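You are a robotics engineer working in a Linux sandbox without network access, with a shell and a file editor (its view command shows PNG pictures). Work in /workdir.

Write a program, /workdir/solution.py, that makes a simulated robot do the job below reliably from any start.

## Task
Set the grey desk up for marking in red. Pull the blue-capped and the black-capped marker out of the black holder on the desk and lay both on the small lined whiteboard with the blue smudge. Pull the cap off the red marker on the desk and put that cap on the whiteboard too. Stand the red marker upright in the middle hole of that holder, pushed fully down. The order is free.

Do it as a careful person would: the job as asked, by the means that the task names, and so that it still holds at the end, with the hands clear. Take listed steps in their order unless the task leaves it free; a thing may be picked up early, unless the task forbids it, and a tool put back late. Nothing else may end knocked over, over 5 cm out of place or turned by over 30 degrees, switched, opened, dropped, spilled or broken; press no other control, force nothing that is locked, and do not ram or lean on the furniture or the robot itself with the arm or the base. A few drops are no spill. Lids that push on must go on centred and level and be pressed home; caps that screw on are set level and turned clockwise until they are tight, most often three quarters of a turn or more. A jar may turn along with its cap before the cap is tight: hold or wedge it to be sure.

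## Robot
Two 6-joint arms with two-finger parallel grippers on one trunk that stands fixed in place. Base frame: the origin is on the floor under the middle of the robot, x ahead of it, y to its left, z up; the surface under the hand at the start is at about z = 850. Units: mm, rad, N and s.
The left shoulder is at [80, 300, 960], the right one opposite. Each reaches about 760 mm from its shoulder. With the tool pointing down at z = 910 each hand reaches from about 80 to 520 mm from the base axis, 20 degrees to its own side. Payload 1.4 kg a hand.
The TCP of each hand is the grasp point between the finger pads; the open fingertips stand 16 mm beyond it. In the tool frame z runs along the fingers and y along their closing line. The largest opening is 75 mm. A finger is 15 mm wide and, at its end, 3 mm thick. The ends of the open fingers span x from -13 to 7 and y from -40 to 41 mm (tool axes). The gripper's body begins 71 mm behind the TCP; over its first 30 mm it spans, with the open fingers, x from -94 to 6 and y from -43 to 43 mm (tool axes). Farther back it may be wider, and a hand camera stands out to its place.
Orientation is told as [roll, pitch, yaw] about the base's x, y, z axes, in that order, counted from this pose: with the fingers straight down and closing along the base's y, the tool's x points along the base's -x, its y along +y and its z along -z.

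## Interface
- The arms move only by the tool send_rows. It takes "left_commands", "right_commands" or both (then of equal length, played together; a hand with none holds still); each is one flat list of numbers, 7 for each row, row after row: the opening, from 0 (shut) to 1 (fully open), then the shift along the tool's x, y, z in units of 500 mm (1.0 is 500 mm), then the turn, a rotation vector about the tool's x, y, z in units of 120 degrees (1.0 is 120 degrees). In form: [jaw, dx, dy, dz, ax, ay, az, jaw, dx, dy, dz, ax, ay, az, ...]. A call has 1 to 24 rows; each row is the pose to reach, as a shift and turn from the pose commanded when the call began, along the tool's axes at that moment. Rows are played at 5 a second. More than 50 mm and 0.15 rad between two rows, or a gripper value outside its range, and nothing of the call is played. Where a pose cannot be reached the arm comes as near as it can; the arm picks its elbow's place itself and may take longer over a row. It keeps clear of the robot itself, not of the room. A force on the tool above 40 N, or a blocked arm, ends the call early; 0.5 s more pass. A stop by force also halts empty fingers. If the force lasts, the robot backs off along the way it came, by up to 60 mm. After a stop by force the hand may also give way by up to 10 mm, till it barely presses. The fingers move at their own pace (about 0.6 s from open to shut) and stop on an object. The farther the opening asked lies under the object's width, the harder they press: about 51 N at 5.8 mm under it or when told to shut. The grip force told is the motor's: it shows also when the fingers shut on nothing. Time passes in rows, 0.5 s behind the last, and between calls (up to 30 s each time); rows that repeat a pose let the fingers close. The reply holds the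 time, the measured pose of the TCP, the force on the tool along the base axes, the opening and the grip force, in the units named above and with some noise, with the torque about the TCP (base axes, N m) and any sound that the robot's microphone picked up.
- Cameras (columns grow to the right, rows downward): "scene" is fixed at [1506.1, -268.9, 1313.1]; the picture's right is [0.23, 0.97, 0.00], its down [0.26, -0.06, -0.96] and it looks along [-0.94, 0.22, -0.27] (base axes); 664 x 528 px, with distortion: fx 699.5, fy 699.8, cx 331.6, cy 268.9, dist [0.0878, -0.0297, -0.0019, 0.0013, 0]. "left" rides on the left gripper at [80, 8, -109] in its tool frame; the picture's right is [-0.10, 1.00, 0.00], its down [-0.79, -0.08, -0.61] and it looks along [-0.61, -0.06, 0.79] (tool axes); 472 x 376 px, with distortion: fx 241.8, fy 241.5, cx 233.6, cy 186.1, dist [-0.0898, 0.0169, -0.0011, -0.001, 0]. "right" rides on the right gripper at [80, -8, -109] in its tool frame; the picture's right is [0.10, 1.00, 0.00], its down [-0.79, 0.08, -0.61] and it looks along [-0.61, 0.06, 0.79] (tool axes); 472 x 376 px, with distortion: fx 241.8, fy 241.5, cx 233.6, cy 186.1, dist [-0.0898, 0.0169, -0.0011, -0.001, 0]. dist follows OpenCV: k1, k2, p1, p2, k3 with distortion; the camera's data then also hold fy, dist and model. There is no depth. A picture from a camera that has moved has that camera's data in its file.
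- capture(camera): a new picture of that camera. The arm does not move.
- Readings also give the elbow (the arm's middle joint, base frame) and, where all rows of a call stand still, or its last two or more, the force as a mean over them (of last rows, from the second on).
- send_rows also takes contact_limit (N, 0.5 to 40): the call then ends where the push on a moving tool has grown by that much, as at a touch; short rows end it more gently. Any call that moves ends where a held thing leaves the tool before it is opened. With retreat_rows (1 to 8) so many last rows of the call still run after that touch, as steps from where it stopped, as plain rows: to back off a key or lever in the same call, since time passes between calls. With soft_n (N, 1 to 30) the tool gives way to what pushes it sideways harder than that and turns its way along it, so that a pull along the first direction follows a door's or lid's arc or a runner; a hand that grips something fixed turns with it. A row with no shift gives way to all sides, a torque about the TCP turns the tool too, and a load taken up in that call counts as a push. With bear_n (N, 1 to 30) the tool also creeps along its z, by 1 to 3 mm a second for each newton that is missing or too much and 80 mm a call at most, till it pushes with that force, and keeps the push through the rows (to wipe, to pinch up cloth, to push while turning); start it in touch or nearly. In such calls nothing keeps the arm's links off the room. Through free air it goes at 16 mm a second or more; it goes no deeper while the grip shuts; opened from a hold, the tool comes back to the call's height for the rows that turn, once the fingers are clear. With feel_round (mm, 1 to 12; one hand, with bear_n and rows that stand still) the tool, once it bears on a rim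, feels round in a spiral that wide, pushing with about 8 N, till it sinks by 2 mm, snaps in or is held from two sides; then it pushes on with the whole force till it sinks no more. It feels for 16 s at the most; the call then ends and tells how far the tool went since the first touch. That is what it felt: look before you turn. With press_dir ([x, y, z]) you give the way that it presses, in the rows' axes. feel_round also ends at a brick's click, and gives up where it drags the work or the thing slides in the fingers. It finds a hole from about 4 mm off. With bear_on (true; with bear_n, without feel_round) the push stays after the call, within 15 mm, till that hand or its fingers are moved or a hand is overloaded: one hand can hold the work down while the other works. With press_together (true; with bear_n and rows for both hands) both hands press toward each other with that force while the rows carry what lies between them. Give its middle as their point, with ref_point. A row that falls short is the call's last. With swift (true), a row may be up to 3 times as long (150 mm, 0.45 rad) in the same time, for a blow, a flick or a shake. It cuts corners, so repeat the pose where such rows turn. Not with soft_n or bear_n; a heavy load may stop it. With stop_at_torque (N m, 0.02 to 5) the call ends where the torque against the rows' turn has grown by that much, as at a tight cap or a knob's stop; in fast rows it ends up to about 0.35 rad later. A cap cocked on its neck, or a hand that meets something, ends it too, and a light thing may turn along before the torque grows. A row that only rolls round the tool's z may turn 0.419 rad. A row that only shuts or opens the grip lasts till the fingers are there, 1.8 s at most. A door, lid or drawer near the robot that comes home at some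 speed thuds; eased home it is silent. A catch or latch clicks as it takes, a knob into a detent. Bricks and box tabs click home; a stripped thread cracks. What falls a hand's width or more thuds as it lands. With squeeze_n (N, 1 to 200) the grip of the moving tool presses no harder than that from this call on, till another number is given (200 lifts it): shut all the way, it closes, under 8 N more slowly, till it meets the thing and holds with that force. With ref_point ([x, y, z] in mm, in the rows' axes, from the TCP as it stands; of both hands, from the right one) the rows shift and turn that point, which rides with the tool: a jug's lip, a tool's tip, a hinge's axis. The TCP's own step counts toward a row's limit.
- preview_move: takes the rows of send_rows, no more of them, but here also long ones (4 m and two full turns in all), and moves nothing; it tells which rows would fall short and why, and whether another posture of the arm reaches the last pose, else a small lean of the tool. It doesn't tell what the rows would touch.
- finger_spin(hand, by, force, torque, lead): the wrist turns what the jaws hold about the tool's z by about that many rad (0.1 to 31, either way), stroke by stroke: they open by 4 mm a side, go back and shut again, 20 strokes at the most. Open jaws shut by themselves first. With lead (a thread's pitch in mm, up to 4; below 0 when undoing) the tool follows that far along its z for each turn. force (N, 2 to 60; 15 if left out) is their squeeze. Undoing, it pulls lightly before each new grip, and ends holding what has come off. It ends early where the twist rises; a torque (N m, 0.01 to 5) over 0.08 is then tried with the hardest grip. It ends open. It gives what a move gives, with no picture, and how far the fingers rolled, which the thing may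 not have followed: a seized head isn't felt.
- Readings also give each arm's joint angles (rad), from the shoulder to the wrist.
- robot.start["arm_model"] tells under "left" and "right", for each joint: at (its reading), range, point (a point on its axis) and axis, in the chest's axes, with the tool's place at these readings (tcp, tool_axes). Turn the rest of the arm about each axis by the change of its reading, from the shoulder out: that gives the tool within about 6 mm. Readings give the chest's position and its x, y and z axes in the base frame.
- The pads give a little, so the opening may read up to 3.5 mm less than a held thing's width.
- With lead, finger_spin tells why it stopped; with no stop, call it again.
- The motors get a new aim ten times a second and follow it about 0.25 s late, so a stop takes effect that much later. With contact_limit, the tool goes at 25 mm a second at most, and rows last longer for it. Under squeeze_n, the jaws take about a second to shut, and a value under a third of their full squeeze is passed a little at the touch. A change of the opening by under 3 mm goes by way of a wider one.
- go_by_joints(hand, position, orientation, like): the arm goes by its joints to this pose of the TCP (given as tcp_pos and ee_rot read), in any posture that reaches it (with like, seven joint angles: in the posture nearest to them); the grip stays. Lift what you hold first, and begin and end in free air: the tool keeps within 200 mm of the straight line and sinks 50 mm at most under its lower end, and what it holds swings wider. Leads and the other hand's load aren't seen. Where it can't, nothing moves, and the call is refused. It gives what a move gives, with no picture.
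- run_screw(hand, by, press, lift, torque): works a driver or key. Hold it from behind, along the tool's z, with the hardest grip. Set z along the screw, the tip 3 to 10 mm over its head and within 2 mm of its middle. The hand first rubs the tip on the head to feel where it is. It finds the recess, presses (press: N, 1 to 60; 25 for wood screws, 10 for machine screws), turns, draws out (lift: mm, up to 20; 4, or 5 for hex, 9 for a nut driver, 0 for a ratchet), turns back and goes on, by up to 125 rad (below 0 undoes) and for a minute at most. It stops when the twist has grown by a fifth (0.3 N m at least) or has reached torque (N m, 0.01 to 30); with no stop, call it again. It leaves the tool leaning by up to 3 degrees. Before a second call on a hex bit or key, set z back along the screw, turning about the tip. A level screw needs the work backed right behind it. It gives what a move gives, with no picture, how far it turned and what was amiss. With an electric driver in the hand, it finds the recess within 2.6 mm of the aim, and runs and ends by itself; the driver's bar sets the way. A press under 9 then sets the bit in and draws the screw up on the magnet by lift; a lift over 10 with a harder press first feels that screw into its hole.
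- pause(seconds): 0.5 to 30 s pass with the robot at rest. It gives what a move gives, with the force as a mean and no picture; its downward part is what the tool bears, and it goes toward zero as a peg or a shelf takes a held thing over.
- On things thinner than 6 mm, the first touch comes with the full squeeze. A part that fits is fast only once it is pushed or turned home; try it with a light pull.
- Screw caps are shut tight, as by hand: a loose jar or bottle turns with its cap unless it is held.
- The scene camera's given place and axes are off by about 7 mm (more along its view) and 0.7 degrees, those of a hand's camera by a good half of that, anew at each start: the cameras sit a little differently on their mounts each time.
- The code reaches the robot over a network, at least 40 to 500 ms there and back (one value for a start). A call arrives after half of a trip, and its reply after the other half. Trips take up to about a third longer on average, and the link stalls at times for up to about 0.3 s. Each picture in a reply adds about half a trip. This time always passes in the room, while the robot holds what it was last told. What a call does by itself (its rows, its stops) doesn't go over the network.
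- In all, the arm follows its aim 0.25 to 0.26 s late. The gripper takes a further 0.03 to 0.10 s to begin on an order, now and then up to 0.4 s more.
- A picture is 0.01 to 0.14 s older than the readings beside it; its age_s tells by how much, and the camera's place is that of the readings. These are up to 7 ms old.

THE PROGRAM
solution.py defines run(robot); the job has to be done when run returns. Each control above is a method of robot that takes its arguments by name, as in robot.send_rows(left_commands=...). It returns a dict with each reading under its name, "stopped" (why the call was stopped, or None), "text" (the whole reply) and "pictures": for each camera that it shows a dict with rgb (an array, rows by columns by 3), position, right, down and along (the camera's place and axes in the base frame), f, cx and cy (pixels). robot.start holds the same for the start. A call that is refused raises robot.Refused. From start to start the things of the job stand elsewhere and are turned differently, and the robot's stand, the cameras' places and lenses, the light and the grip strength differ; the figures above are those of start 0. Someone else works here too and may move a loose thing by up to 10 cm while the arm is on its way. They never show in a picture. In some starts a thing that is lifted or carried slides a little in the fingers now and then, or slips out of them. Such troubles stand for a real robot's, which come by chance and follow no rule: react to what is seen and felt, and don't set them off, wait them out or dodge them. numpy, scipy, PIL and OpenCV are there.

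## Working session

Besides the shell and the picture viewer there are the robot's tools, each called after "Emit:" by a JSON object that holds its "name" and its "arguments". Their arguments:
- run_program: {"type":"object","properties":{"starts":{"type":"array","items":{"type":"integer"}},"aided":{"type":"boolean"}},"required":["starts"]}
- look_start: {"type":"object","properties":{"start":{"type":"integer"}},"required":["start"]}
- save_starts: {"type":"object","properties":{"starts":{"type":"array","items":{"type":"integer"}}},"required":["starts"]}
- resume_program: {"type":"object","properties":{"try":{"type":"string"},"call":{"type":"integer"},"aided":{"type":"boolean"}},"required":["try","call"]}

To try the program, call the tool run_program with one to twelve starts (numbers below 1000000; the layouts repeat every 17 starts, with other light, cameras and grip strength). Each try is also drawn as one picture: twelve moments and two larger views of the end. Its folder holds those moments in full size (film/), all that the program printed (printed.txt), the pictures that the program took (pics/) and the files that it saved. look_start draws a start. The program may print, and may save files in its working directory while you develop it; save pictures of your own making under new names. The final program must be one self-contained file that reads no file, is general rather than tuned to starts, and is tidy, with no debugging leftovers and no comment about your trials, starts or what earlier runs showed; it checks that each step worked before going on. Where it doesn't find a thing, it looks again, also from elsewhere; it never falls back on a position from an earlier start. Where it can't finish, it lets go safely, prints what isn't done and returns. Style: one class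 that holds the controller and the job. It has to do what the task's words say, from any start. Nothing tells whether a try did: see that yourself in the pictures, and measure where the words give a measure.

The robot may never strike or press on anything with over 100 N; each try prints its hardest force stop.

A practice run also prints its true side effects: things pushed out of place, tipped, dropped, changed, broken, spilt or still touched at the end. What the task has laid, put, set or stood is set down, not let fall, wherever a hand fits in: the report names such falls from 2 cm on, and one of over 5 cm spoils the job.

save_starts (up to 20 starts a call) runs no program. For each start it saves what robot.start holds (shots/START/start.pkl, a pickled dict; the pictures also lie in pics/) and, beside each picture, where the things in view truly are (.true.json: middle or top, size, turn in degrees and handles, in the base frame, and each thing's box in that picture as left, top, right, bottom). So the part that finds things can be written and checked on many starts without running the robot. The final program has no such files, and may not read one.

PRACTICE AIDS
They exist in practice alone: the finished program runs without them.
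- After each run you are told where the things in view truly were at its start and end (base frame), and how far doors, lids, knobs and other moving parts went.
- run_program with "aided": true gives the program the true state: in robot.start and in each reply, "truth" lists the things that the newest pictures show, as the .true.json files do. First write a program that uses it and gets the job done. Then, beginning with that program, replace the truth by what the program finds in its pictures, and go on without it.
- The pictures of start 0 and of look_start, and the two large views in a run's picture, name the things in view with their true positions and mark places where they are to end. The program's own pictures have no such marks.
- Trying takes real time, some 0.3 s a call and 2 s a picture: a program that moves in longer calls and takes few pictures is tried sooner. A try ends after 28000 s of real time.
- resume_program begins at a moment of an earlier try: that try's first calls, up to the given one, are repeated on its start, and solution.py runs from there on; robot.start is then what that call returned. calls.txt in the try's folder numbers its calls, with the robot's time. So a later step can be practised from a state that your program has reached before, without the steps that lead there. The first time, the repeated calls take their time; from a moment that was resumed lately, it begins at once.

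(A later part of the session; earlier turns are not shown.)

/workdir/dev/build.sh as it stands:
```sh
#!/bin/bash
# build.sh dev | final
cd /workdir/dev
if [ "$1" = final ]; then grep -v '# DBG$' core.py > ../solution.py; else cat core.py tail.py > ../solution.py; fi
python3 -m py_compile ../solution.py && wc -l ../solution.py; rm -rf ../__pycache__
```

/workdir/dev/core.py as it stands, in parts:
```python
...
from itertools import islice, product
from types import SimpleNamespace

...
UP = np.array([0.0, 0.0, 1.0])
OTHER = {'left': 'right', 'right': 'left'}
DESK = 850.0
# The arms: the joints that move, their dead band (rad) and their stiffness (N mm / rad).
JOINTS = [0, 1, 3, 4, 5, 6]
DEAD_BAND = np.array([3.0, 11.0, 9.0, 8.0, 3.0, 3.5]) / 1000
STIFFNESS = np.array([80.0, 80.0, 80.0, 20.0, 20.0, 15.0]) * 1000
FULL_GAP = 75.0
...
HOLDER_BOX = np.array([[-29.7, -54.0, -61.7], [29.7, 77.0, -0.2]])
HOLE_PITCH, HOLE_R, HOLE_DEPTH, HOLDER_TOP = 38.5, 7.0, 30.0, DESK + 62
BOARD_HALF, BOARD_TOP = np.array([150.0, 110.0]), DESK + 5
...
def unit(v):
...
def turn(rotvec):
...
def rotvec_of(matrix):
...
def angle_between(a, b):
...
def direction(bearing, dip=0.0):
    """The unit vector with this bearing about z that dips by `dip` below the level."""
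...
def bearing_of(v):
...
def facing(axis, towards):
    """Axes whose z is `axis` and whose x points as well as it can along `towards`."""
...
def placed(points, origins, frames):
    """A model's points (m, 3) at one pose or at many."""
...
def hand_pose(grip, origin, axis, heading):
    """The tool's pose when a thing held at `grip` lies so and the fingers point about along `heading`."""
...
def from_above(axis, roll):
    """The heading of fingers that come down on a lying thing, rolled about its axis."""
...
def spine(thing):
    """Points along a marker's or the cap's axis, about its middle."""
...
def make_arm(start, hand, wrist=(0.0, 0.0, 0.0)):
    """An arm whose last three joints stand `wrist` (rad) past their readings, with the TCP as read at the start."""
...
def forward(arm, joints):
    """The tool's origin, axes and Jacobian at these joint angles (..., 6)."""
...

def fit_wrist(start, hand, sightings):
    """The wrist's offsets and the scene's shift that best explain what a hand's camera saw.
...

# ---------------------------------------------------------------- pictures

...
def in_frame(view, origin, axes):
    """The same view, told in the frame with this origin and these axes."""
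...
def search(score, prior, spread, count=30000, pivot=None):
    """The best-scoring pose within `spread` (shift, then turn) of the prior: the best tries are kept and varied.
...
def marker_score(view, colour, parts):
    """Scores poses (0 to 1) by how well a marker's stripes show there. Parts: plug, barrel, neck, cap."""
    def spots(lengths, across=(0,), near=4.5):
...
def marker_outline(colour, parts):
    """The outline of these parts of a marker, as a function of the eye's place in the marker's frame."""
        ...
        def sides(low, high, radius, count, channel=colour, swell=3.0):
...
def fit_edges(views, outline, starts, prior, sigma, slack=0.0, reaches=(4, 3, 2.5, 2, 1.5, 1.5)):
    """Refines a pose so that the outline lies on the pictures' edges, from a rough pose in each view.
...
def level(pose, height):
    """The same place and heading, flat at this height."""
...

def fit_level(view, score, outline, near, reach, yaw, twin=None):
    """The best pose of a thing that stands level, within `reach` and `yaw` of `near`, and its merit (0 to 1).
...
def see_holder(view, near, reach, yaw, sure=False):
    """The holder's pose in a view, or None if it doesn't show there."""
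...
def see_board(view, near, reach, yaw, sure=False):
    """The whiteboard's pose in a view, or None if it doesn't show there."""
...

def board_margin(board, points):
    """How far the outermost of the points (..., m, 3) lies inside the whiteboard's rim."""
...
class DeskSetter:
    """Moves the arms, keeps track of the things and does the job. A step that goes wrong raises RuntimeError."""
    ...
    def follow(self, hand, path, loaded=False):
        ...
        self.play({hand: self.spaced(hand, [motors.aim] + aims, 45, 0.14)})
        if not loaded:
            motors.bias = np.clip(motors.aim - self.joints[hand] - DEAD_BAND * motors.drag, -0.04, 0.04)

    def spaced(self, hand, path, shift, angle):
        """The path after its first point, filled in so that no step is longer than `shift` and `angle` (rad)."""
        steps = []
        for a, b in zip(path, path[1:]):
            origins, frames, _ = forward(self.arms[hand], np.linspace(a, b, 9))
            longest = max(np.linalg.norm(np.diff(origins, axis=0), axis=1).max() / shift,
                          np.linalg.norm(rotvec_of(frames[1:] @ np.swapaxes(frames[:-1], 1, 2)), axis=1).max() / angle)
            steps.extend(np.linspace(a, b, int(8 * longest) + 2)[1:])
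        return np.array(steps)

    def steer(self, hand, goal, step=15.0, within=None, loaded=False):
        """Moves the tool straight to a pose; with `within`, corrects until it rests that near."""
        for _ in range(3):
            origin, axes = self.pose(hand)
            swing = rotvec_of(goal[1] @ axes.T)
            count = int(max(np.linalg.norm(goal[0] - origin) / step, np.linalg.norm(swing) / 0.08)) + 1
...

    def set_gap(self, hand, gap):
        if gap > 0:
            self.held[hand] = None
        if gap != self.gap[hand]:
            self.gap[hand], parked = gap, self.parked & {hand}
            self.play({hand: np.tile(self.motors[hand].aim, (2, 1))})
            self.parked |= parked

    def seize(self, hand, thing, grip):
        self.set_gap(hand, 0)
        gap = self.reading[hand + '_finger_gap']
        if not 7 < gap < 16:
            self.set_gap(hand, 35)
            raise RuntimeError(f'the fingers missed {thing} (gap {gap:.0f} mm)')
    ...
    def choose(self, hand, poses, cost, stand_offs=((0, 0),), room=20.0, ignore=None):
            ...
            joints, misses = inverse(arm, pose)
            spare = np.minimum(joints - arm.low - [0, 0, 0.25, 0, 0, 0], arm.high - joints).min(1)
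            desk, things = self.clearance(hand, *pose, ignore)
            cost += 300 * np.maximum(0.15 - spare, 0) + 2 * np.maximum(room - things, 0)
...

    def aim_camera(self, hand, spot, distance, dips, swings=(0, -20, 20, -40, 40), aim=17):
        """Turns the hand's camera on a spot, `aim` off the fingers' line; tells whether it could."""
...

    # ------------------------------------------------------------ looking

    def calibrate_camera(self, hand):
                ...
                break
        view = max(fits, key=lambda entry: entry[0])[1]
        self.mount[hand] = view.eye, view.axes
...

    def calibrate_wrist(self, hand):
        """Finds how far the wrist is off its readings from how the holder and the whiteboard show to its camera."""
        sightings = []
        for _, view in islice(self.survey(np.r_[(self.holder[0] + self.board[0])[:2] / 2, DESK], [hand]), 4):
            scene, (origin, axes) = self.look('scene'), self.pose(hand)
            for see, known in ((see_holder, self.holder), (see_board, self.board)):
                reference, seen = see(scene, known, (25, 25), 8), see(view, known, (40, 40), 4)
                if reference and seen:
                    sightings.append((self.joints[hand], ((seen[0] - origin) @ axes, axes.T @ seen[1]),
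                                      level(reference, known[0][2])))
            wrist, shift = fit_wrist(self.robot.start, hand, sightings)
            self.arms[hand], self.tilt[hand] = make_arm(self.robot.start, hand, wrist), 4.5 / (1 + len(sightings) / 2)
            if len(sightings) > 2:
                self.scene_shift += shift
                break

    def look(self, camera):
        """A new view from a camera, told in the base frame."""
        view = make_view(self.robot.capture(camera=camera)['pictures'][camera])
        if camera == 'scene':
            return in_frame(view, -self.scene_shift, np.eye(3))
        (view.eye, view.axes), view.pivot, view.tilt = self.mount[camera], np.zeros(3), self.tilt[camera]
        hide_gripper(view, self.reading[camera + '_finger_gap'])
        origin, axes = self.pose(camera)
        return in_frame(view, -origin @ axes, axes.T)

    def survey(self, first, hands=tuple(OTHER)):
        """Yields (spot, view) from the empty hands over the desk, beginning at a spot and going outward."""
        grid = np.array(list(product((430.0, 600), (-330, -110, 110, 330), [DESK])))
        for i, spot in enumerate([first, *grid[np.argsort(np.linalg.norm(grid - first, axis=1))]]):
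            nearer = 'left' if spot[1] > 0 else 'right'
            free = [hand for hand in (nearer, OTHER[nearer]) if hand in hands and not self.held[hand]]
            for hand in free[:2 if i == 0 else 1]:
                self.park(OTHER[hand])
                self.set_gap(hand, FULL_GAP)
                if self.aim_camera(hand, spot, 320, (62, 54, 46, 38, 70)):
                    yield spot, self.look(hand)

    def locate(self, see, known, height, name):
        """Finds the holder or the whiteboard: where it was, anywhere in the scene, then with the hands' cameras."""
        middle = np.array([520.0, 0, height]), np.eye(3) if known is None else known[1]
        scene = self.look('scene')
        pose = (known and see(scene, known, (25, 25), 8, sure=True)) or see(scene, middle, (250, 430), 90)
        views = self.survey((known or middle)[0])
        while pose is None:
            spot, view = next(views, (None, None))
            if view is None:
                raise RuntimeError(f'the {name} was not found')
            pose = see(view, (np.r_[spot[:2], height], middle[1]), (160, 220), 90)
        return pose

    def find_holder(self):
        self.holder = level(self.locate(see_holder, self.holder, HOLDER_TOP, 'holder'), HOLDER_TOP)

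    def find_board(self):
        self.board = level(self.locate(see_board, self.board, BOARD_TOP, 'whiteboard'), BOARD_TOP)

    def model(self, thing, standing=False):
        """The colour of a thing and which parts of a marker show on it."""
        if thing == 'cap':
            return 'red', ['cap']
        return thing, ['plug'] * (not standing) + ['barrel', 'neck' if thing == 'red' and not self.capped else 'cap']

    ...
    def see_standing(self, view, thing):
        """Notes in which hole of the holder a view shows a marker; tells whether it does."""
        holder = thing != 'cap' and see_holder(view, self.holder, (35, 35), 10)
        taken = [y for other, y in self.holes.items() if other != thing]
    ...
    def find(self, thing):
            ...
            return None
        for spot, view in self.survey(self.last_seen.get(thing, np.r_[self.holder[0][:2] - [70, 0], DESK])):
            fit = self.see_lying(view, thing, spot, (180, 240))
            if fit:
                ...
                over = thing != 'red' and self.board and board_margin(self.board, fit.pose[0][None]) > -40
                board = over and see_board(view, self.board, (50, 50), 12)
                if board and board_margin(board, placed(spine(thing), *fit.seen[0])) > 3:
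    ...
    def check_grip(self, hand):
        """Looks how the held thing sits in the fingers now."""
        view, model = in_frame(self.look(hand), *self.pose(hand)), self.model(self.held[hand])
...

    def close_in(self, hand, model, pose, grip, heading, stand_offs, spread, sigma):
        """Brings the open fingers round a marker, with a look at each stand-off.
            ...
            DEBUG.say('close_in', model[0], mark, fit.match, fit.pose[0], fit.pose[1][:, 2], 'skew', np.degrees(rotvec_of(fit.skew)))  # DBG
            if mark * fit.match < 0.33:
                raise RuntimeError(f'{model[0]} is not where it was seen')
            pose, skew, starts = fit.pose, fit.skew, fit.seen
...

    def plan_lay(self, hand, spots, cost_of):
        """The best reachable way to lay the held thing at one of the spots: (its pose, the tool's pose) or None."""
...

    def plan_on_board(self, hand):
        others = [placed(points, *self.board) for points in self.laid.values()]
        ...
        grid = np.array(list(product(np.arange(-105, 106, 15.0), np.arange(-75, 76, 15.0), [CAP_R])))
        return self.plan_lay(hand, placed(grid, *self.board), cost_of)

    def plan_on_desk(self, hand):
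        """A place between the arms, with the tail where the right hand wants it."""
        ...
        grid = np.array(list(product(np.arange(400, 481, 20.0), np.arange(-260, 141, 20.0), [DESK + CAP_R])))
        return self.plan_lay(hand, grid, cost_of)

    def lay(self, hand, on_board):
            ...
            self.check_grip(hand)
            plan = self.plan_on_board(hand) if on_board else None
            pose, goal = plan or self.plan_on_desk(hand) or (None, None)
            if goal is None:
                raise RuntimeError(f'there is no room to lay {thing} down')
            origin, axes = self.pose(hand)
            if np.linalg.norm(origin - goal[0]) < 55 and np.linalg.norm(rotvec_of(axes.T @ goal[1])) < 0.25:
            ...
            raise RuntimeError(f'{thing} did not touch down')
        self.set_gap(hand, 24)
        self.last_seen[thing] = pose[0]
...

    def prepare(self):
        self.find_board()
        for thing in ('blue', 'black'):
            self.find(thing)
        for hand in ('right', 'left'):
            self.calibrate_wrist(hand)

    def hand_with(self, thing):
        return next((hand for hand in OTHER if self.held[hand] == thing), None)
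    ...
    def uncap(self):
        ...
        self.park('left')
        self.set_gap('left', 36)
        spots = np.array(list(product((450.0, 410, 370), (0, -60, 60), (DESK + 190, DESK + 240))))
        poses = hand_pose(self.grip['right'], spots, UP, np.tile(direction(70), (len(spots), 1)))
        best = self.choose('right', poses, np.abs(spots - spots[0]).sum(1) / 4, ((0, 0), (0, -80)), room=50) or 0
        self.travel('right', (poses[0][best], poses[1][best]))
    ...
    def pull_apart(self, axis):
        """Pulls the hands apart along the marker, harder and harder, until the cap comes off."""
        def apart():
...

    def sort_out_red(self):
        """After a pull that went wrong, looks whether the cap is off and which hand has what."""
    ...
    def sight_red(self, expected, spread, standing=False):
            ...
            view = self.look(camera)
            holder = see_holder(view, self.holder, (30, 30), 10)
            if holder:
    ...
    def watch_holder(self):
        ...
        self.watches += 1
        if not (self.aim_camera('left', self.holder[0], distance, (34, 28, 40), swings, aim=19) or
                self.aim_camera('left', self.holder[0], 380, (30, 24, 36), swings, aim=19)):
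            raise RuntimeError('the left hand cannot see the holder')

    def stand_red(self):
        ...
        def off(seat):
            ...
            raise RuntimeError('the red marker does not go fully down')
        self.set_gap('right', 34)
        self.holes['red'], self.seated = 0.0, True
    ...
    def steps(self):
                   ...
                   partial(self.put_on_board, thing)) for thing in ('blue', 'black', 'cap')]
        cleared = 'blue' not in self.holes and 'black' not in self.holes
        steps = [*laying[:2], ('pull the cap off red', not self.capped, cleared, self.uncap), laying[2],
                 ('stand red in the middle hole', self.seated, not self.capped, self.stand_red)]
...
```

```bash
cd /workdir/dev; cat > p14.py <<'E'
from off import *
import glob
def tool(o,h): return np.array(o[h+'_tcp_pos']),Rotation.from_euler('xyz',o[h+'_ee_rot']).as_matrix()*[-1,1,-1]
def cam(p):
    u,_,v=np.linalg.svd([p['right'],p['down'],p['along']]); return np.array(p['position']),(u@v).T
E=[]
for run in sorted(glob.glob('/workdir/runs/013_*')):
    L=pickle.load(open(run+'/log.pkl','rb')); st=L[0][2]; M={}
    for h in OTHER:
        o,a=tool(st,h); c,b=cam(st['pictures'][h]); M[h]=((c-o)@a,a.T@b)
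    for n,(name,k,o) in enumerate(L):
        if 'left_tcp_pos' in o: R=o
        if name=='capture' and k['camera']!='scene':
            h=k['camera']; c,b=cam(o['pictures'][h]); a=b@M[h][1].T; p=c-a@M[h][0]; T=tool(R,h)
            E.append((np.linalg.norm(p-T[0]),np.degrees(np.linalg.norm(rotvec_of(a@T[1].T))),run[-3:],n,p-T[0]))
print(o.keys(), {k:v for k,v in st['pictures']['left'].items() if k!='rgb'})
print(np.percentile([e[0] for e in E],[50,75,90,95,99]),np.percentile([e[1] for e in E],[50,75,90,95,99]))
for e in sorted(E,key=lambda e:-e[0])[:10]: print(e[2],e[3],e[4],round(e[1],2))
E
python3 p14.py
```

```text
dict_keys(['stopped', 'text', 't', 'left_tcp_pos', 'left_ee_rot', 'left_wrist_force', 'left_ft_torque', 'left_finger_gap', 'left_grip_force', 'left_joint angles', 'left_elbow', 'right_tcp_pos', 'right_ee_rot', 'right_wrist_force', 'right_ft_torque', 'right_finger_gap', 'right_grip_force', 'right_joint angles', 'right_elbow', "right joints allow a turn about the tool's z of", 'chest position', 'chest axes', 'stops so far', 'truth', 'pictures']) {'position': array([319.7, 308.9, 998.8]), 'right': array([ 0.1 ,  1.  , -0.01]), 'down': array([ 0.78, -0.07,  0.62]), 'along': array([ 0.61, -0.07, -0.79]), 'f': 241.8, 'cx': 233.6, 'cy': 186.1, 'fy': 241.5, 'dist': array([-0.09,  0.02, -0.  , -0.  ,  0.  ]), 'model': 'radial', 'age_s': 0.036}
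[0.8  1.66 2.08 2.39 7.61] [0.11 0.14 0.2  0.26 0.98]
t99 127 [ 5.97 -2.34 10.03] 1.69
t99 78 [ 2.32 -1.07 -8.14] 0.57
t99 61 [ 3.38 -1.76  6.63] 0.98
t99 355 [-4.9   1.61 -5.59] 1.54
t99 95 [ 3.5  -1.18  4.98] 0.72
t99 327 [ 5.53 -2.71 -0.11] 0.98
t99 110 [ 3.39 -1.73  3.29] 0.62
t99 317 [ 0.4  -0.55 -4.6 ] 0.77
t99 209 [ 2.12 -1.68  1.84] 0.25
t99 29 [ 2.28 -1.79  0.73] 0.1
```

```bash
cd /workdir/dev; grep -B7 'cap off red: red is not' ../runs/013_start99/debug.txt | grep 'close_in\|grip' | cut -c1-150 | head -12; grep -h close_in ../runs/013_*/debug.txt | awk '{print $3,$4,$5}' | sort | awk '{a[$1]=a[$1]" "$2"/"$3} END{for(k in a) print k,a[k]}'; N=$(grep -B1 'cap off red: red is not' ../runs/013_start99/debug.txt | grep -o '^\[[0-9]*' | tr -d '[' | head -1); python3 rp.py 1.3 99:$((N-4)),$((N-2)),$N,57,59,61
```

```text
[179] grip red 0.97 0.63 [ 3.21 -0.34 12.07] [-0.99  0.   -0.12] was [ 3.21 -0.   12.57] [-0.99  0.   -0.13]
[181] close_in red 1.00 0.75 [ 450.9    -8.37 1036.51] [-0.04  0.02  1.  ] skew [-0.07 -0.29  0.05]
[183] close_in red 0.84 0.70 [ 451.28   -8.17 1037.02] [-0.03  0.02  1.  ] skew [ 0.2  -0.28 -0.18]
[185] close_in red 0.84 0.37 [ 451.33   -8.03 1037.08] [-0.03  0.01  1.  ] skew [ 0.19 -0.21 -0.24]
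[191] grip red 0.98 0.64 [ 3.04 -0.4  13.09] [-0.99  0.   -0.13] was [ 2.96 -0.   13.14] [-0.99  0.   -0.13]
[193] close_in red 1.00 0.80 [ 453.96   -5.15 1036.63] [-0.02  0.01  1.  ] skew [-0.07 -0.19  0.02]
[195] close_in red 0.84 0.70 [ 455.72   -4.22 1037.12] [-0.01  0.02  1.  ] skew [ 0.33 -0.48 -1.02]
[197] close_in red 0.84 0.38 [ 454.29   -4.51 1037.14] [0.   0.01 1.  ] skew [ 0.64 -1.03 -0.39]
[203] grip red 0.97 0.64 [ 3.18 -0.43 12.31] [-0.99  0.   -0.12] was [ 3.15 -0.   12.47] [-0.99  0.   -0.12]
[205] close_in red 1.00 0.78 [ 453.41   -4.97 1037.55] [-0.03  0.02  1.  ] skew [-0.08 -0.28  0.04]
[207] close_in red 0.84 0.73 [ 455.36   -3.94 1038.01] [-0.02  0.02  1.  ] skew [ 0.33 -0.59 -1.11]
[209] close_in red 0.84 0.35 [ 452.96   -4.67 1037.4 ] [0.   0.02 1.  ] skew [ 0.56 -1.9  -0.09]
red  0.84/0.35 0.84/0.35 0.84/0.35 0.84/0.37 0.84/0.38 0.84/0.39 0.84/0.40 0.84/0.44 0.84/0.45 0.84/0.45 0.84/0.45 0.84/0.50 0.84/0.51 0.84/0.52 0.84/0.69 0.84/0.70 0.84/0.70 0.84/0.71 0.84/0.71 0.84/0.71 0.84/0.72 0.84/0.72 0.84/0.72 0.84/0.73 0.84/0.73 0.84/0.75 0.84/0.75 0.84/0.80 0.99/0.55 1.00/0.51 1.00/0.53 1.00/0.55 1.00/0.56 1.00/0.59 1.00/0.70 1.00/0.72 1.00/0.72 1.00/0.73 1.00/0.74 1.00/0.74 1.00/0.75 1.00/0.76 1.00/0.77 1.00/0.78 1.00/0.78 1.00/0.78 1.00/0.78 1.00/0.80 1.00/0.80 1.00/0.81 1.00/0.82 1.00/0.82 1.00/0.82 1.00/0.83
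black  0.73/0.05 0.79/0.48 0.83/0.40 0.84/0.66 0.84/0.78 0.85/0.62 0.85/0.64 0.86/0.66 0.87/0.46 0.89/0.73 0.92/0.22 0.97/0.74 0.98/0.60 0.98/0.62 0.98/0.62 0.98/0.65 0.98/0.66 0.98/0.73 0.98/0.80 1.00/0.62 1.00/0.62 1.00/0.62 1.00/0.68 1.00/0.71 1.00/0.73 1.00/0.73 1.00/0.74 1.00/0.75 1.00/0.75 1.00/0.75 1.00/0.76 1.00/0.76 1.00/0.77 1.00/0.80 1.00/0.82
blue  0.99/0.44 0.99/0.50 0.99/0.64 0.99/0.75 1.00/0.55 1.00/0.59 1.00/0.61 1.00/0.63 1.00/0.65 1.00/0.69 1.00/0.71 1.00/0.71 1.00/0.74 1.00/0.74 1.00/0.74 1.00/0.76 1.00/0.76 1.00/0.78
   !! [63] stopped in row 2 (left hand): the arm was blocked; the commanded pose is now the measured one
Could not lay black on the whiteboard: a move ended early (stopped in row 2 (left hand): the arm was blocked; the commanded pose is now the measured one).
   !! [64] stopped in row 6 (left hand): the arm was blocked; the commanded pose is now the measured one
Could not back off: a move ended early (stopped in row 6 (left hand): the arm was blocked; the commanded pose is now the measured one).
   !! [80] left hand out of reach, approached as far as the arm can: row 1 (row 1: the arm is stretched; short by 3.0 mm and 0.017 rad)
Could not lay black on the whiteboard: a move ended early (out of reach).
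Could not lay black on the whiteboard: black is not where it was seen.
Could not lay black on the whiteboard: the left hand cannot reach there.
Could not lay black on the whiteboard: black is not where it was seen.
   !! [148] stopped in row 4 (left hand): the arm was blocked; the commanded pose is now the measured one
Could not lay black on the whiteboard: a move ended early (stopped in row 4 (left hand): the arm was blocked; the commanded pose is now the measured one).
Could not pull the cap off red: red is not where it was seen.
ended at 186
```

View /tmp/a.png

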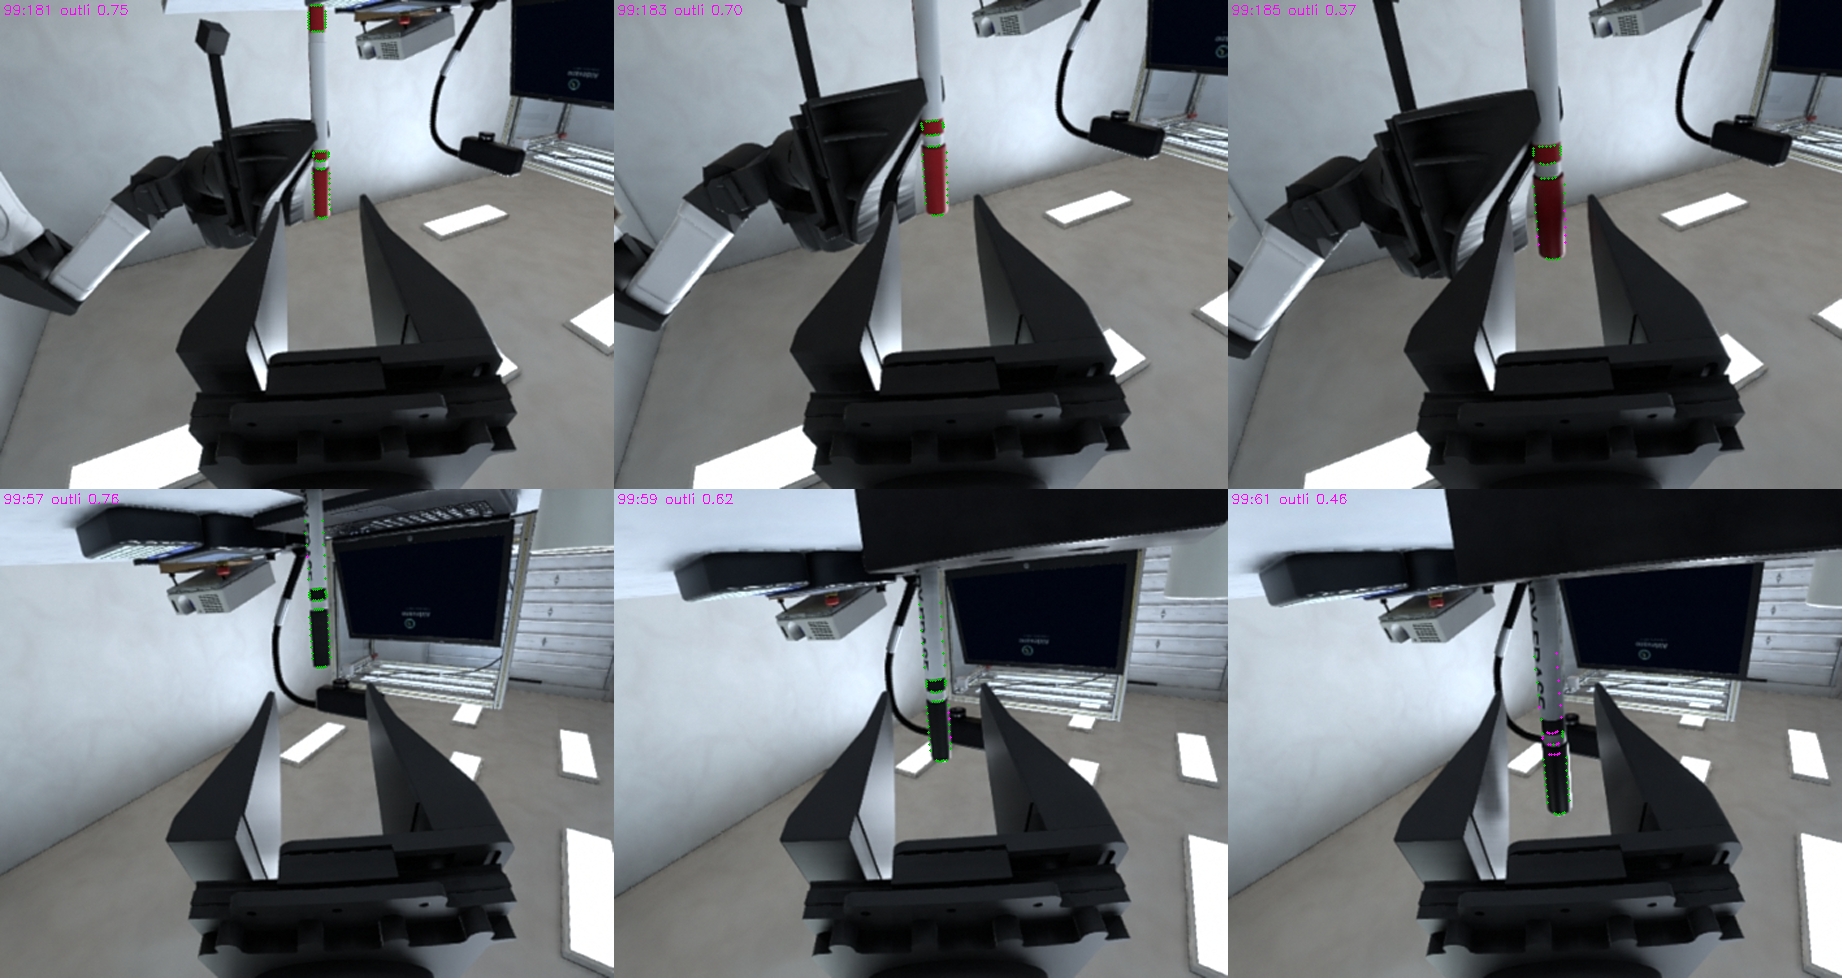

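```bash
cd /workdir/dev; python3 - <<'E'
from ed import *
between('''def fit_wrist(''','''# ---------------------------------------------------------------- pictures''','''def fit_wrist(start, hand, sightings, holder):
    """The wrist's offsets and the holder's level pose that best explain what a hand's camera saw.

    A sighting holds the joint angles and the holder's pose in the tool frame.
    """
    def unpack(unknown):
        return np.radians(unknown[:3]), (holder[0] + np.r_[unknown[3:5], 0], turn(np.radians(unknown[5]) * UP) @ holder[1])

    def misses(unknown):
        wrist, truly = unpack(unknown)
        arm, parts = make_arm(start, hand, wrist), [unknown / [5, 5, 5, 20, 20, 2]]
        for joints, seen in sightings:
            origin, axes, _ = forward(arm, joints)
            parts += [(origin + axes @ seen[0] - truly[0]) / 4, np.degrees(rotvec_of(axes @ seen[1] @ truly[1].T)) / 0.8]
        return np.concatenate(parts)

    DEBUG.say('wrist', hand, *(lambda x: (x, misses(x)[6:]))(least_squares(misses, np.zeros(6), loss='cauchy', f_scale=2).x))  # DBG
    return unpack(least_squares(misses, np.zeros(6), loss='cauchy', f_scale=2).x)


''')
between('''def fit_level(''','''def board_margin''','''# The things that stand level. A fit may be right above the merit `fair` and is right above `sure`.
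# `twin` is the point about which the holder's silhouette looks the same end for end.
HOLDER = SimpleNamespace(name='holder', score=holder_score, outline=holder_outline, height=HOLDER_TOP,
                         twin=HOLDER_BOX.mean(0) * [0, 1, 0], fair=0.3, sure=0.45)
BOARD = SimpleNamespace(name='whiteboard', score=board_score, outline=board_outline, height=BOARD_TOP,
                        twin=None, fair=0.58, sure=0.62)


def fit_level(view, kind, near, reach, yaw):
    """The merit (0 to 1) and the pose of the best fit within `reach` and `yaw` of `near`, searched tile by tile."""
    score, loose, tiles, best = kind.score(view), 1.8 * view.tilt, np.ceil(np.divide(reach, 130)), (0.0, near)
    tile = reach / tiles
    for steps in product(*(np.arange(1 - count, count, 2) for count in tiles)):
        pose, mark = search(score, (np.r_[near[0][:2] + steps * tile, kind.height], near[1]),
                            [*tile, 10 + 2 * loose, loose, loose, yaw + loose],
                            int(10000 * (1 + view.tilt) + tile.prod() * yaw / 50), view.pivot)
        starts = [pose]
        if kind.twin is not None and yaw >= 90:
            starts.append((pose[0] + 2 * pose[1] @ kind.twin, pose[1] * [-1, -1, 1]))
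        for start in starts if mark > max(best[0], 0.5) else []:
            fit = fit_edges([view], kind.outline, [start], level(start, kind.height),
                            [99, 99, 12, view.tilt, view.tilt, 30], reaches=(6, 4, 3, 2.5, 2, 1.5, 1.5))
            best = max(best, (mark * fit.match, fit.pose), key=itemgetter(0))
    DEBUG.say(kind.name, best[0], best[1][0], bearing_of(best[1][1][:, 0]))  # DBG
    return best


def see(view, kind, near, least=0.25):
    """The pose of the holder or the whiteboard as a view shows it, about where it is expected; or None."""
    merit, pose = fit_level(view, kind, near, (35, 35), 8)
    return pose if merit > least else None


''')
rep("from types import","from operator import itemgetter\nfrom types import")
rep("view = max(fits, key=lambda entry: entry[0])[1]","view = max(fits, key=itemgetter(0))[1]")
# moving
rep('''        if not loaded:
            motors.bias''','''        if not loaded:
            if np.abs(self.joints[hand] - path[-1]).max() > 0.03:
                self.take_reading(self.robot.pause(seconds=0.5))
            motors.bias''')
between('''    def spaced(self''','''    def steer''','''    def spaced(self, hand, path, shift, angle):
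        """The path after its first point, filled in so that no step is longer than `shift` and `angle` (rad).

        The joints go slower the straighter the elbow is.
        """
        steps = []
        for a, b in zip(path, path[1:]):
            origins, frames, _ = forward(self.arms[hand], np.linspace(a, b, 9))
            shifts, turns = np.diff(origins, axis=0), rotvec_of(frames[1:] @ np.swapaxes(frames[:-1], 1, 2))
            count = max(8 * np.linalg.norm(shifts, axis=1).max() / shift, 8 * np.linalg.norm(turns, axis=1).max() / angle,
                        np.abs(b - a).max() / angle / np.clip(min(a[ELBOW], b[ELBOW]) / 1.4, 0.3, 1))
            steps.extend(np.linspace(a, b, int(count) + 2)[1:])
        return np.array(steps)

''')
rep('''JOINTS = [0, 1, 3, 4, 5, 6]
''','''JOINTS, ELBOW = [0, 1, 3, 4, 5, 6], 2
''')
rep('''            spare = np.minimum(joints - arm.low - [0, 0, 0.25, 0, 0, 0], arm.high - joints).min(1)
''','''            spare = np.minimum(np.minimum(joints - arm.low, arm.high - joints).min(1), (joints[:, ELBOW] - 0.5) / 3)
''')
between('''    def set_gap(self''','''    def seize''','''    def set_gap(self, hand, gap):
        if self.held[hand]:
            raise RuntimeError(f'the {hand} hand is not free')
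        if gap != self.gap[hand]:
            self.gap[hand], parked = gap, self.parked & {hand}
            self.play({hand: np.tile(self.motors[hand].aim, (2, 1))})
            self.parked |= parked

    def release(self, hand, gap):
        self.held[hand] = None
        self.set_gap(hand, gap)

''')
rep("self.set_gap(hand, 24)","self.release(hand, 24)")
rep("self.set_gap('right', 34)","self.release('right', 34)")
rep('''            self.set_gap('left', 36)
            return''','''            self.release('left', 36)
            return''')
between('''    def aim_camera(self''','''    # ------------------------------------------------------------ looking''','''    def aim_camera(self, hand, spot, distance, dips, swings=(0, -20, 20, -40, 40)):
        """Turns the hand's camera on a spot, so that it shows beside the fingers; tells whether it could."""
        dip, swing, extra = np.array(list(product(dips, swings, (0, 40, 80))), float).T
        bearing = self.bearing(hand, spot) + swing
        frames = facing(direction(bearing, dip + 18), direction(bearing, dip + 108))
        origins = spot - (distance + extra[:, None]) * direction(bearing, dip) - frames @ self.mount[hand][0]
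        cost = np.abs(dip - dips[0]) + np.abs(swing - swings[0]) / 2 + extra / 4
        best = self.choose(hand, (origins, frames), cost, room=45)
        if best is not None:
            self.travel(hand, (origins[best], frames[best]))
        return best is not None

''')
between('''    def calibrate_wrist(self''','''    def look(self''','''    def calibrate_wrist(self, hand):
        """Finds how far the wrist is off its readings: the holder must show level and in one place from all sides."""
        self.park(OTHER[hand])
        sightings = []
        for dips, swings in ((58, 50, 42), (0, 20, -20)), ((28, 34), (0, 20, -20)), ((44, 36), (25, -25)), ((50, 40), (-25, 0)):
            self.find_holder()
            seen = self.aim_camera(hand, self.holder[0] - 20 * UP, 290, dips, swings) and \\
                see(self.look(hand), HOLDER, self.holder, HOLDER.sure)
            if seen:
                origin, axes = self.pose(hand)
                sightings.append((self.joints[hand], ((seen[0] - origin) @ axes, axes.T @ seen[1])))
                wrist, holder = fit_wrist(self.robot.start, hand, sightings, self.holder)
                self.arms[hand], self.tilt[hand] = make_arm(self.robot.start, hand, wrist), 3 / len(sightings)
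            if len(sightings) == 2:
                self.holder = holder
                return

    def calibrate_scene(self):
        """Shifts the scene camera's views so that they have the holder where the hands have it."""
        seen = see(self.look('scene'), HOLDER, self.holder)
        if seen:
            self.scene_shift += (self.holder[0] - seen[0]) * [1, 1, 0]

''')
between('''    def survey(self''','''    def model(self''','''    def survey(self, first, hands=tuple(OTHER)):
        """Yields (spot, view) from the hands' cameras over the desk, beginning at a spot and going outward."""
        grid = np.array(list(product((430.0, 600), (-330, -110, 110, 330), [DESK])))
        for i, spot in enumerate([first, *grid[np.argsort(np.linalg.norm(grid - first, axis=1))]]):
            nearer = 'left' if spot[1] > 0 else 'right'
            for hand in [hand for hand in (nearer, OTHER[nearer]) if hand in hands][:2 if i == 0 else 1]:
                self.park(OTHER[hand])
                if not self.held[hand]:
                    self.set_gap(hand, FULL_GAP)
                if self.aim_camera(hand, spot, 320, (62, 54, 46, 38, 70)):
                    yield spot, self.look(hand)

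    def locate(self, kind, known):
        """Finds the holder or the whiteboard: where it was, anywhere in the scene, then with the hands' cameras."""
        scene, anywhere = self.look('scene'), (np.array([520.0, 0, DESK]), np.eye(3) if known is None else known[1])
        there, pose = fit_level(scene, kind, known, (25, 25), 8) if known else (0.0, None)
        if there > kind.sure:
            return level(pose, kind.height)
        best = fit_level(scene, kind, anywhere, (250, 430), 90)
        if there > max(0.25, 0.8 * best[0]):
            return known
        views = self.survey(np.r_[(best[1] if best[0] > 0.25 else known or anywhere)[0][:2], DESK])
        while best[0] < kind.fair:
            spot, view = next(views, (None, None))
            if view is None:
                raise RuntimeError(f'the {kind.name} was not found')
            best = fit_level(view, kind, (spot, anywhere[1]), (130, 200), 90)
        return level(best[1], kind.height)

    def find_holder(self):
        self.holder = self.locate(HOLDER, self.holder)

    def find_board(self):
        self.board = self.locate(BOARD, self.board)

''')
rep("see_holder(view, self.holder, (35, 35), 10)","see(view, HOLDER, self.holder)")
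rep("see_holder(view, self.holder, (30, 30), 10)","see(view, HOLDER, self.holder)")
rep("see_board(view, self.board, (50, 50), 12)","see(view, BOARD, self.board)",2)
rep('''        for spot, view in self.survey(self.last_seen.get(thing, np.r_[self.holder[0][:2] - [70, 0], DESK])):
''','''        first = self.last_seen.get(thing, np.r_[self.holder[0][:2] - [70, 0], DESK])
        for spot, view in self.survey(first, [hand for hand in OTHER if not self.held[hand]]):
''')
between('''        """Looks how the held thing sits''','''    def close_in''','''        """Looks how the held thing sits in the fingers now. It has only slid far if that fits clearly better."""
        view, model = in_frame(self.look(hand), *self.pose(hand)), self.model(self.held[hand])
        known = self.grip[hand][0] * [1, 0, 1], facing(unit(self.grip[hand][1][:, 2] * [1, 0, 1]), UP)
        pose, mark = search(marker_score(view, *model), known, [30, 1, 12, 0, 30, 1.5])
        stayed, slid = (fit_edges([view], marker_outline(*model), [start], known, sigma) for start, sigma
                        in ((known, [5, 0.7, 2, 1, 3, 1]), (pose, [15, 0.7, 4, 1, 10, 1])))
        fit = slid if mark > 0.55 and slid.match > stayed.match + 0.15 else stayed
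        DEBUG.say('grip', self.held[hand], mark, stayed.match, slid.match, fit.pose[0], fit.pose[1][:, 2], 'was', known[0], known[1][:, 2], 'slid', slid.pose[0], slid.pose[1][:, 2])  # DBG
        if fit.match > 0.3:
            self.grip[hand] = fit.pose

''')
rep('''            if mark * fit.match < 0.33:
''','''            jumped = len(views) > 1 and np.linalg.norm(fit.pose[0] - pose[0]) > 12
            if mark * fit.match < (0.2 if len(views) > 1 else 0.36) or jumped:
''')
between('''    def plan_lay(self''','''    def plan_on_board''','''    def plan_lay(self, hand, spots, cost_of, dip):
        """The best way to lay the held thing, dipping so, at one of the spots: (its pose, the tool's pose) or None."""
        picks, bearings, rolls = np.array(list(product(range(len(spots)), range(0, 360, 10), range(-24, 25, 8)))).T
        line, axes = spine(self.held[hand]), direction(bearings, dip)
        origins = spots[picks] + line[-1] * abs(np.sin(np.radians(dip)))
        tool = hand_pose(self.grip[hand], origins, axes, from_above(axes, rolls))
        now, shoulder = self.pose(hand), self.arms[hand].points[0]
        outward = unit((tool[0] - shoulder) * [1, 1, 0])
        stretch = ((tool[0] - shoulder) * outward).sum(1) - 300 * (tool[1][:, :, 2] * outward).sum(1)
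        twist = angle_between(tool[1][:, :, 0], -outward)
        cost = (cost_of(placed(line, origins, facing(axes, UP))) + rolls ** 2 / 20 + twist / 10 +
                np.maximum(stretch - 415, 0) + np.maximum(twist - 100, 0) + np.maximum(390 - tool[0][:, 0], 0) / 2)
        if now[1][2, 2] < -0.8:
            cost += np.linalg.norm(tool[0] - now[0], axis=1) / 5 + angle_between(tool[1][:, :, 0], now[1][:, 0]) / 5
        order = np.argsort(cost)
        for batch in (order[:150], order[150:6000:20]):
            best = self.choose(hand, (tool[0][batch], tool[1][batch]), cost[batch], ((0, 0), (0, 35)), room=30)
            if best is not None:
                best = batch[best]
                return (origins[best], facing(axes[best], UP)), (tool[0][best], tool[1][best])
        return None

''')
rep("def plan_on_board(self, hand):","def plan_on_board(self, hand, dip):")
rep("placed(grid, *self.board), cost_of)","placed(grid, *self.board), cost_of, dip)")
rep("def plan_on_desk(self, hand):","def plan_on_desk(self, hand, dip):")
rep("self.plan_lay(hand, grid, cost_of)","self.plan_lay(hand, grid, cost_of, dip)")
rep('''            plan = self.plan_on_board(hand) if on_board else None
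            pose, goal = plan or self.plan_on_desk(hand) or (None, None)
            if goal is None:
                raise RuntimeError(f'there is no room to lay {thing} down')
''','''            for dip in (0, 10, -10, 20, -20):
                plan = self.plan_on_board(hand, dip) if on_board else None
                pose, goal = plan or self.plan_on_desk(hand, dip) or (None, None)
                if goal:
                    break
            else:
                raise RuntimeError(f'there is no room to lay {thing} down')
''')
between('''        """Pulls the hands apart along''','''    def sort_out_red''','''        """Pulls the hands apart along the marker, harder each time, until the cap comes off."""
        def apart():
            return (self.pose('left')[0] - self.pose('right')[0]) @ axis

        before, rest = apart(), {hand: self.motors[hand].aim for hand in OTHER}
        per_newton = {'left': self.pushing('left', axis), 'right': self.pushing('right', -axis)}
        for force in (14, 18, 22, 0):
            try:
                self.play({hand: np.linspace(self.motors[hand].aim, rest[hand] + force * per_newton[hand], 17)[1:]
                           for hand in OTHER})
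            except RuntimeError:
                if not (all(self.held.values()) and 'blocked' in str(self.reading['stopped'])):
                    raise
            DEBUG.say('pull', force, apart() - before)  # DBG
            if apart() > before + 45:
                return
        raise RuntimeError('the cap does not come off')

''')
rep("(DESK + 190, DESK + 240)","(DESK + 230, DESK + 270)")
rep("((0, 0), (0, -80)), room=50","((0, 0), (0, -130)), room=50")
between('''        if not (self.aim_camera('left', self.holder[0], distance''','''            raise RuntimeError('the left hand cannot see''','''        if not self.aim_camera('left', self.holder[0], distance, (34, 28, 40, 22), swings):
''')
between('''    def prepare(self):''','''    def hand_with''','''    def prepare(self):
        for thing in ('blue', 'black'):
            self.find(thing)
        for hand in ('right', 'left'):
            self.calibrate_wrist(hand)
        self.calibrate_scene()

''')
rep('''        cleared = 'blue' not in self.holes and 'black' not in self.holes
''','''        cleared = not any(thing in self.holes or self.hand_with(thing) for thing in ('blue', 'black'))
''')
save()
E
./build.sh dev; python3 p11.py | awk -F'|' '{print $1,$2,$4}' | sort -k2 -u | head -8; cat > p15.py <<'E'
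"""check_grip on logged pictures"""
from off import *
import glob,re
for run in sorted(glob.glob('/workdir/runs/013_*'))[int(sys.argv[1])::2]:
    L=pickle.load(open(run+'/log.pkl','rb')); D=DeskSetter(Fake(L[0][2])); DEBUG.out=open('/dev/null','w')
    for h in OTHER: D.calibrate_camera(h)
    DEBUG.out=None; prev=None
    for m in re.finditer(r'\[(\d+)\] grip (black|blue) .*? was \[(.*?)\] \[(.*?)\]',open(run+'/debug.txt').read()):
        n=int(m[1]); h=L[n][1]['camera']; DEBUG.n=n; D.take_reading([o for nm,k,o in L[:n] if nm!='capture'][-1]); D.robot.capture=lambda camera:L[n][2]
        if prev!=m[2]: D.grip[h]=(np.array(m[3].split(),float),facing(unit(np.array(m[4].split(),float)),UP))
        prev=D.held[h]=m[2]; D.check_grip(h)
E
(python3 p15.py 0 > /tmp/o0.txt 2>&1 &  python3 p15.py 1 > /tmp/o1.txt 2>&1; wait); cat /tmp/o0.txt /tmp/o1.txt | sed 's/  */ /g; s/was.*slid/slid/'
```

```text
1407 ../solution.py
[-2.58 -1.54  0.03 -1.54  0.03 -2.06] [3.02 2.06 3.05 1.54 3.11 2.06]  
1 [ 600.  -131.5] l l18 s0 e1.35 w-0.24   l l12 s0 e1.09 w-0.27   l l7 s0 e1.04 w-0.29 
13 [550.  -31.5] l l18 s0 e1.91 w-0.46   l l18 s0 e1.69 w-0.38   l l18 s0 e1.59 w-0.26 
2 [550.  -81.5] l l18 s0 e1.77 w-0.41   l l18 s0 e1.50 w-0.30   l l18 s0 e1.40 w-0.18 
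16 [600.  -31.5] l l18 s0 e1.69 w-0.38   l l18 s0 e1.44 w-0.28   l l18 s0 e1.32 w-0.15 
0 [600.  -81.5] l l18 s0 e1.54 w-0.32   l l18 s0 e1.23 w-0.18   l l18 s0 e1.09 w-0.04 
14 [650.  -81.5] l l18 s0 e1.24 w-0.19   l l7 s0 e1.11 w-0.40   l l7 s0 e0.94 w-0.24 
[37] grip blue 0.93 0.64 0.64 [-1.28 0.05 9.21] [-0.94 0. -0.33] slid [-1.27 0.04 9.21] [-0.94 0. -0.33]
[40] grip blue 0.96 0.64 0.64 [-1.28 0.03 9.98] [-0.94 -0. -0.35] slid [-1.27 0.03 10.01] [-0.94 -0. -0.35]
[65] grip black 0.81 0.52 0.25 [-3.8 0.17 9.81] [-0.95 -0. -0.32] slid [24.4 0.35 9.38] [-0.82 -0.02 -0.58]
[68] grip black 0.83 0.80 0.48 [-3.61 0.23 10.68] [-0.94 0. -0.35] slid [ 8.49 -0.17 14.56] [-0.7 0.01 -0.72]
[35] grip blue 0.80 0.58 0.59 [0.57 0.04 8.54] [-0.94 -0. -0.35] slid [0.69 0.03 8.4 ] [-0.93 -0. -0.36]
[38] grip blue 0.84 0.58 0.59 [ 0.52 -0.07 9.39] [-0.93 0. -0.36] slid [ 0.42 -0.1 9.93] [-0.93 0. -0.36]
[61] grip black 0.83 0.34 0.12 [-0.96 0.13 9.74] [-0.95 -0. -0.32] slid [30.05 -0.27 6.26] [-0.83 0.01 -0.55]
[64] grip black 0.84 0.64 0.50 [-0.91 0.05 10.66] [-0.94 0. -0.34] slid [11.25 -0.44 13.78] [-0.69 0.02 -0.73]
[62] grip blue 0.97 0.35 0.60 [-1.91 0.12 10.47] [-0.93 -0. -0.37] slid [-1.91 0.12 10.47] [-0.93 -0. -0.37]
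[65] grip blue 0.96 0.63 0.63 [-2.03 0.05 11.06] [-0.93 0. -0.37] slid [-2.14 0.04 11.13] [-0.93 0. -0.36]
[68] grip blue 0.95 0.62 0.62 [-1.98 0.04 11.04] [-0.93 0. -0.37] slid [-1.95 0.04 11.01] [-0.93 0. -0.37]
[71] grip blue 0.95 0.62 0.62 [-2.02 -0.02 11.12] [-0.93 0. -0.37] slid [-2.03 -0.03 11.11] [-0.93 0. -0.37]
[94] grip black 0.81 0.57 0.57 [-1.47 0.1 9.26] [-0.94 -0. -0.34] slid [-1.5 0.09 9.27] [-0.94 -0. -0.33]
[98] grip black 0.84 0.70 0.53 [-1.35 0.12 9.89] [-0.94 0. -0.35] slid [11.35 -0.3 12.52] [-0.71 0.01 -0.7 ]
[101] grip black 0.85 0.65 0.40 [-1.18 0.1 9.72] [-0.93 0. -0.36] slid [14.08 -0.36 12.18] [-0.61 0.02 -0.79]
[104] grip black 0.85 0.67 0.50 [-1.21 0.05 9.76] [-0.94 -0. -0.35] slid [10.64 -0.3 13.63] [-0.72 0.01 -0.69]
[106] grip black 0.85 0.67 0.51 [-1.21 0.06 9.72] [-0.94 -0. -0.35] slid [10.63 -0.3 13.62] [-0.72 0.01 -0.69]
[107] grip black 0.85 0.67 0.51 [-1.17 0.02 9.62] [-0.93 -0. -0.36] slid [10.64 -0.29 13.62] [-0.72 0.01 -0.69]
[35] grip blue 0.86 0.56 0.57 [-1.54 0.14 8.84] [-0.93 0. -0.37] slid [-1.14 0.11 7.85] [-0.92 0. -0.39]
[38] grip blue 0.94 0.63 0.62 [-1.37 -0.01 9.06] [-0.92 -0. -0.39] slid [-1.34 -0.02 9.04] [-0.92 -0. -0.39]
[61] grip black 0.81 0.58 0.58 [-2.37 0.09 9.23] [-0.94 -0. -0.33] slid [-2.34 0.09 9.22] [-0.94 -0. -0.34]
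[64] grip black 0.84 0.76 0.54 [-2.27 -0.06 9.89] [-0.94 0. -0.35] slid [ 9.8 -0.33 13.42] [-0.7 0.02 -0.71]
[67] grip black 0.86 0.74 0.47 [-2.13 -0.05 9.76] [-0.93 0. -0.36] slid [14.53 -0.39 12.53] [-0.63 0.02 -0.78]
[71] grip black 0.85 0.72 0.52 [-1.98 -0.09 9.29] [-0.93 0. -0.37] slid [ 9.55 -0.37 13.53] [-0.71 0.02 -0.71]
[35] grip blue 0.97 0.62 0.63 [-2.08 0.11 11.29] [-0.94 -0. -0.34] slid [-2.04 0.09 11.52] [-0.94 -0. -0.34]
[39] grip blue 0.95 0.61 0.61 [-1.91 -0.08 11.73] [-0.94 0. -0.34] slid [-1.89 -0.09 11.85] [-0.94 0. -0.35]
[64] grip black 0.80 0.54 0.03 [-3.92 -0.06 10.37] [-0.95 -0. -0.32] slid [13.19 0.03 9.92] [-0.96 0. -0.29]
[68] grip black 0.83 0.78 0.78 [-3.69 -0.05 11.38] [-0.94 0. -0.35] slid [-3.69 -0.03 11.41] [-0.94 0. -0.35]
[37] grip blue 0.95 0.37 0.61 [-4.51 0.02 10.89] [-0.94 -0. -0.33] slid [-4.51 0.02 10.89] [-0.94 -0. -0.33]
[41] grip blue 0.95 0.65 0.64 [-4.34 -0.13 11.45] [-0.94 0. -0.35] slid [-4.34 -0.12 11.58] [-0.94 0. -0.35]
[150] grip black 0.79 0.08 0.56 [-3.09 0.23 9.91] [-0.98 0.01 -0.22] slid [-3.09 0.23 9.91] [-0.98 0.01 -0.22]
[152] grip black 0.87 0.70 0.49 [-2.8 -0.06 10.11] [-0.98 -0. -0.22] slid [-6.23 -0.04 13.94] [-0.97 0. -0.25]
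[232] grip black 0.90 0.20 0.71 [ 3.84 -0.17 12.26] [-0.99 0. -0.14] slid [ 3.84 -0.17 12.26] [-0.99 0. -0.14]
[235] grip black 0.87 0.80 0.80 [ 3.87 -0.21 12.33] [-0.99 0. -0.14] slid [ 3.87 -0.21 12.32] [-0.99 0. -0.14]
```

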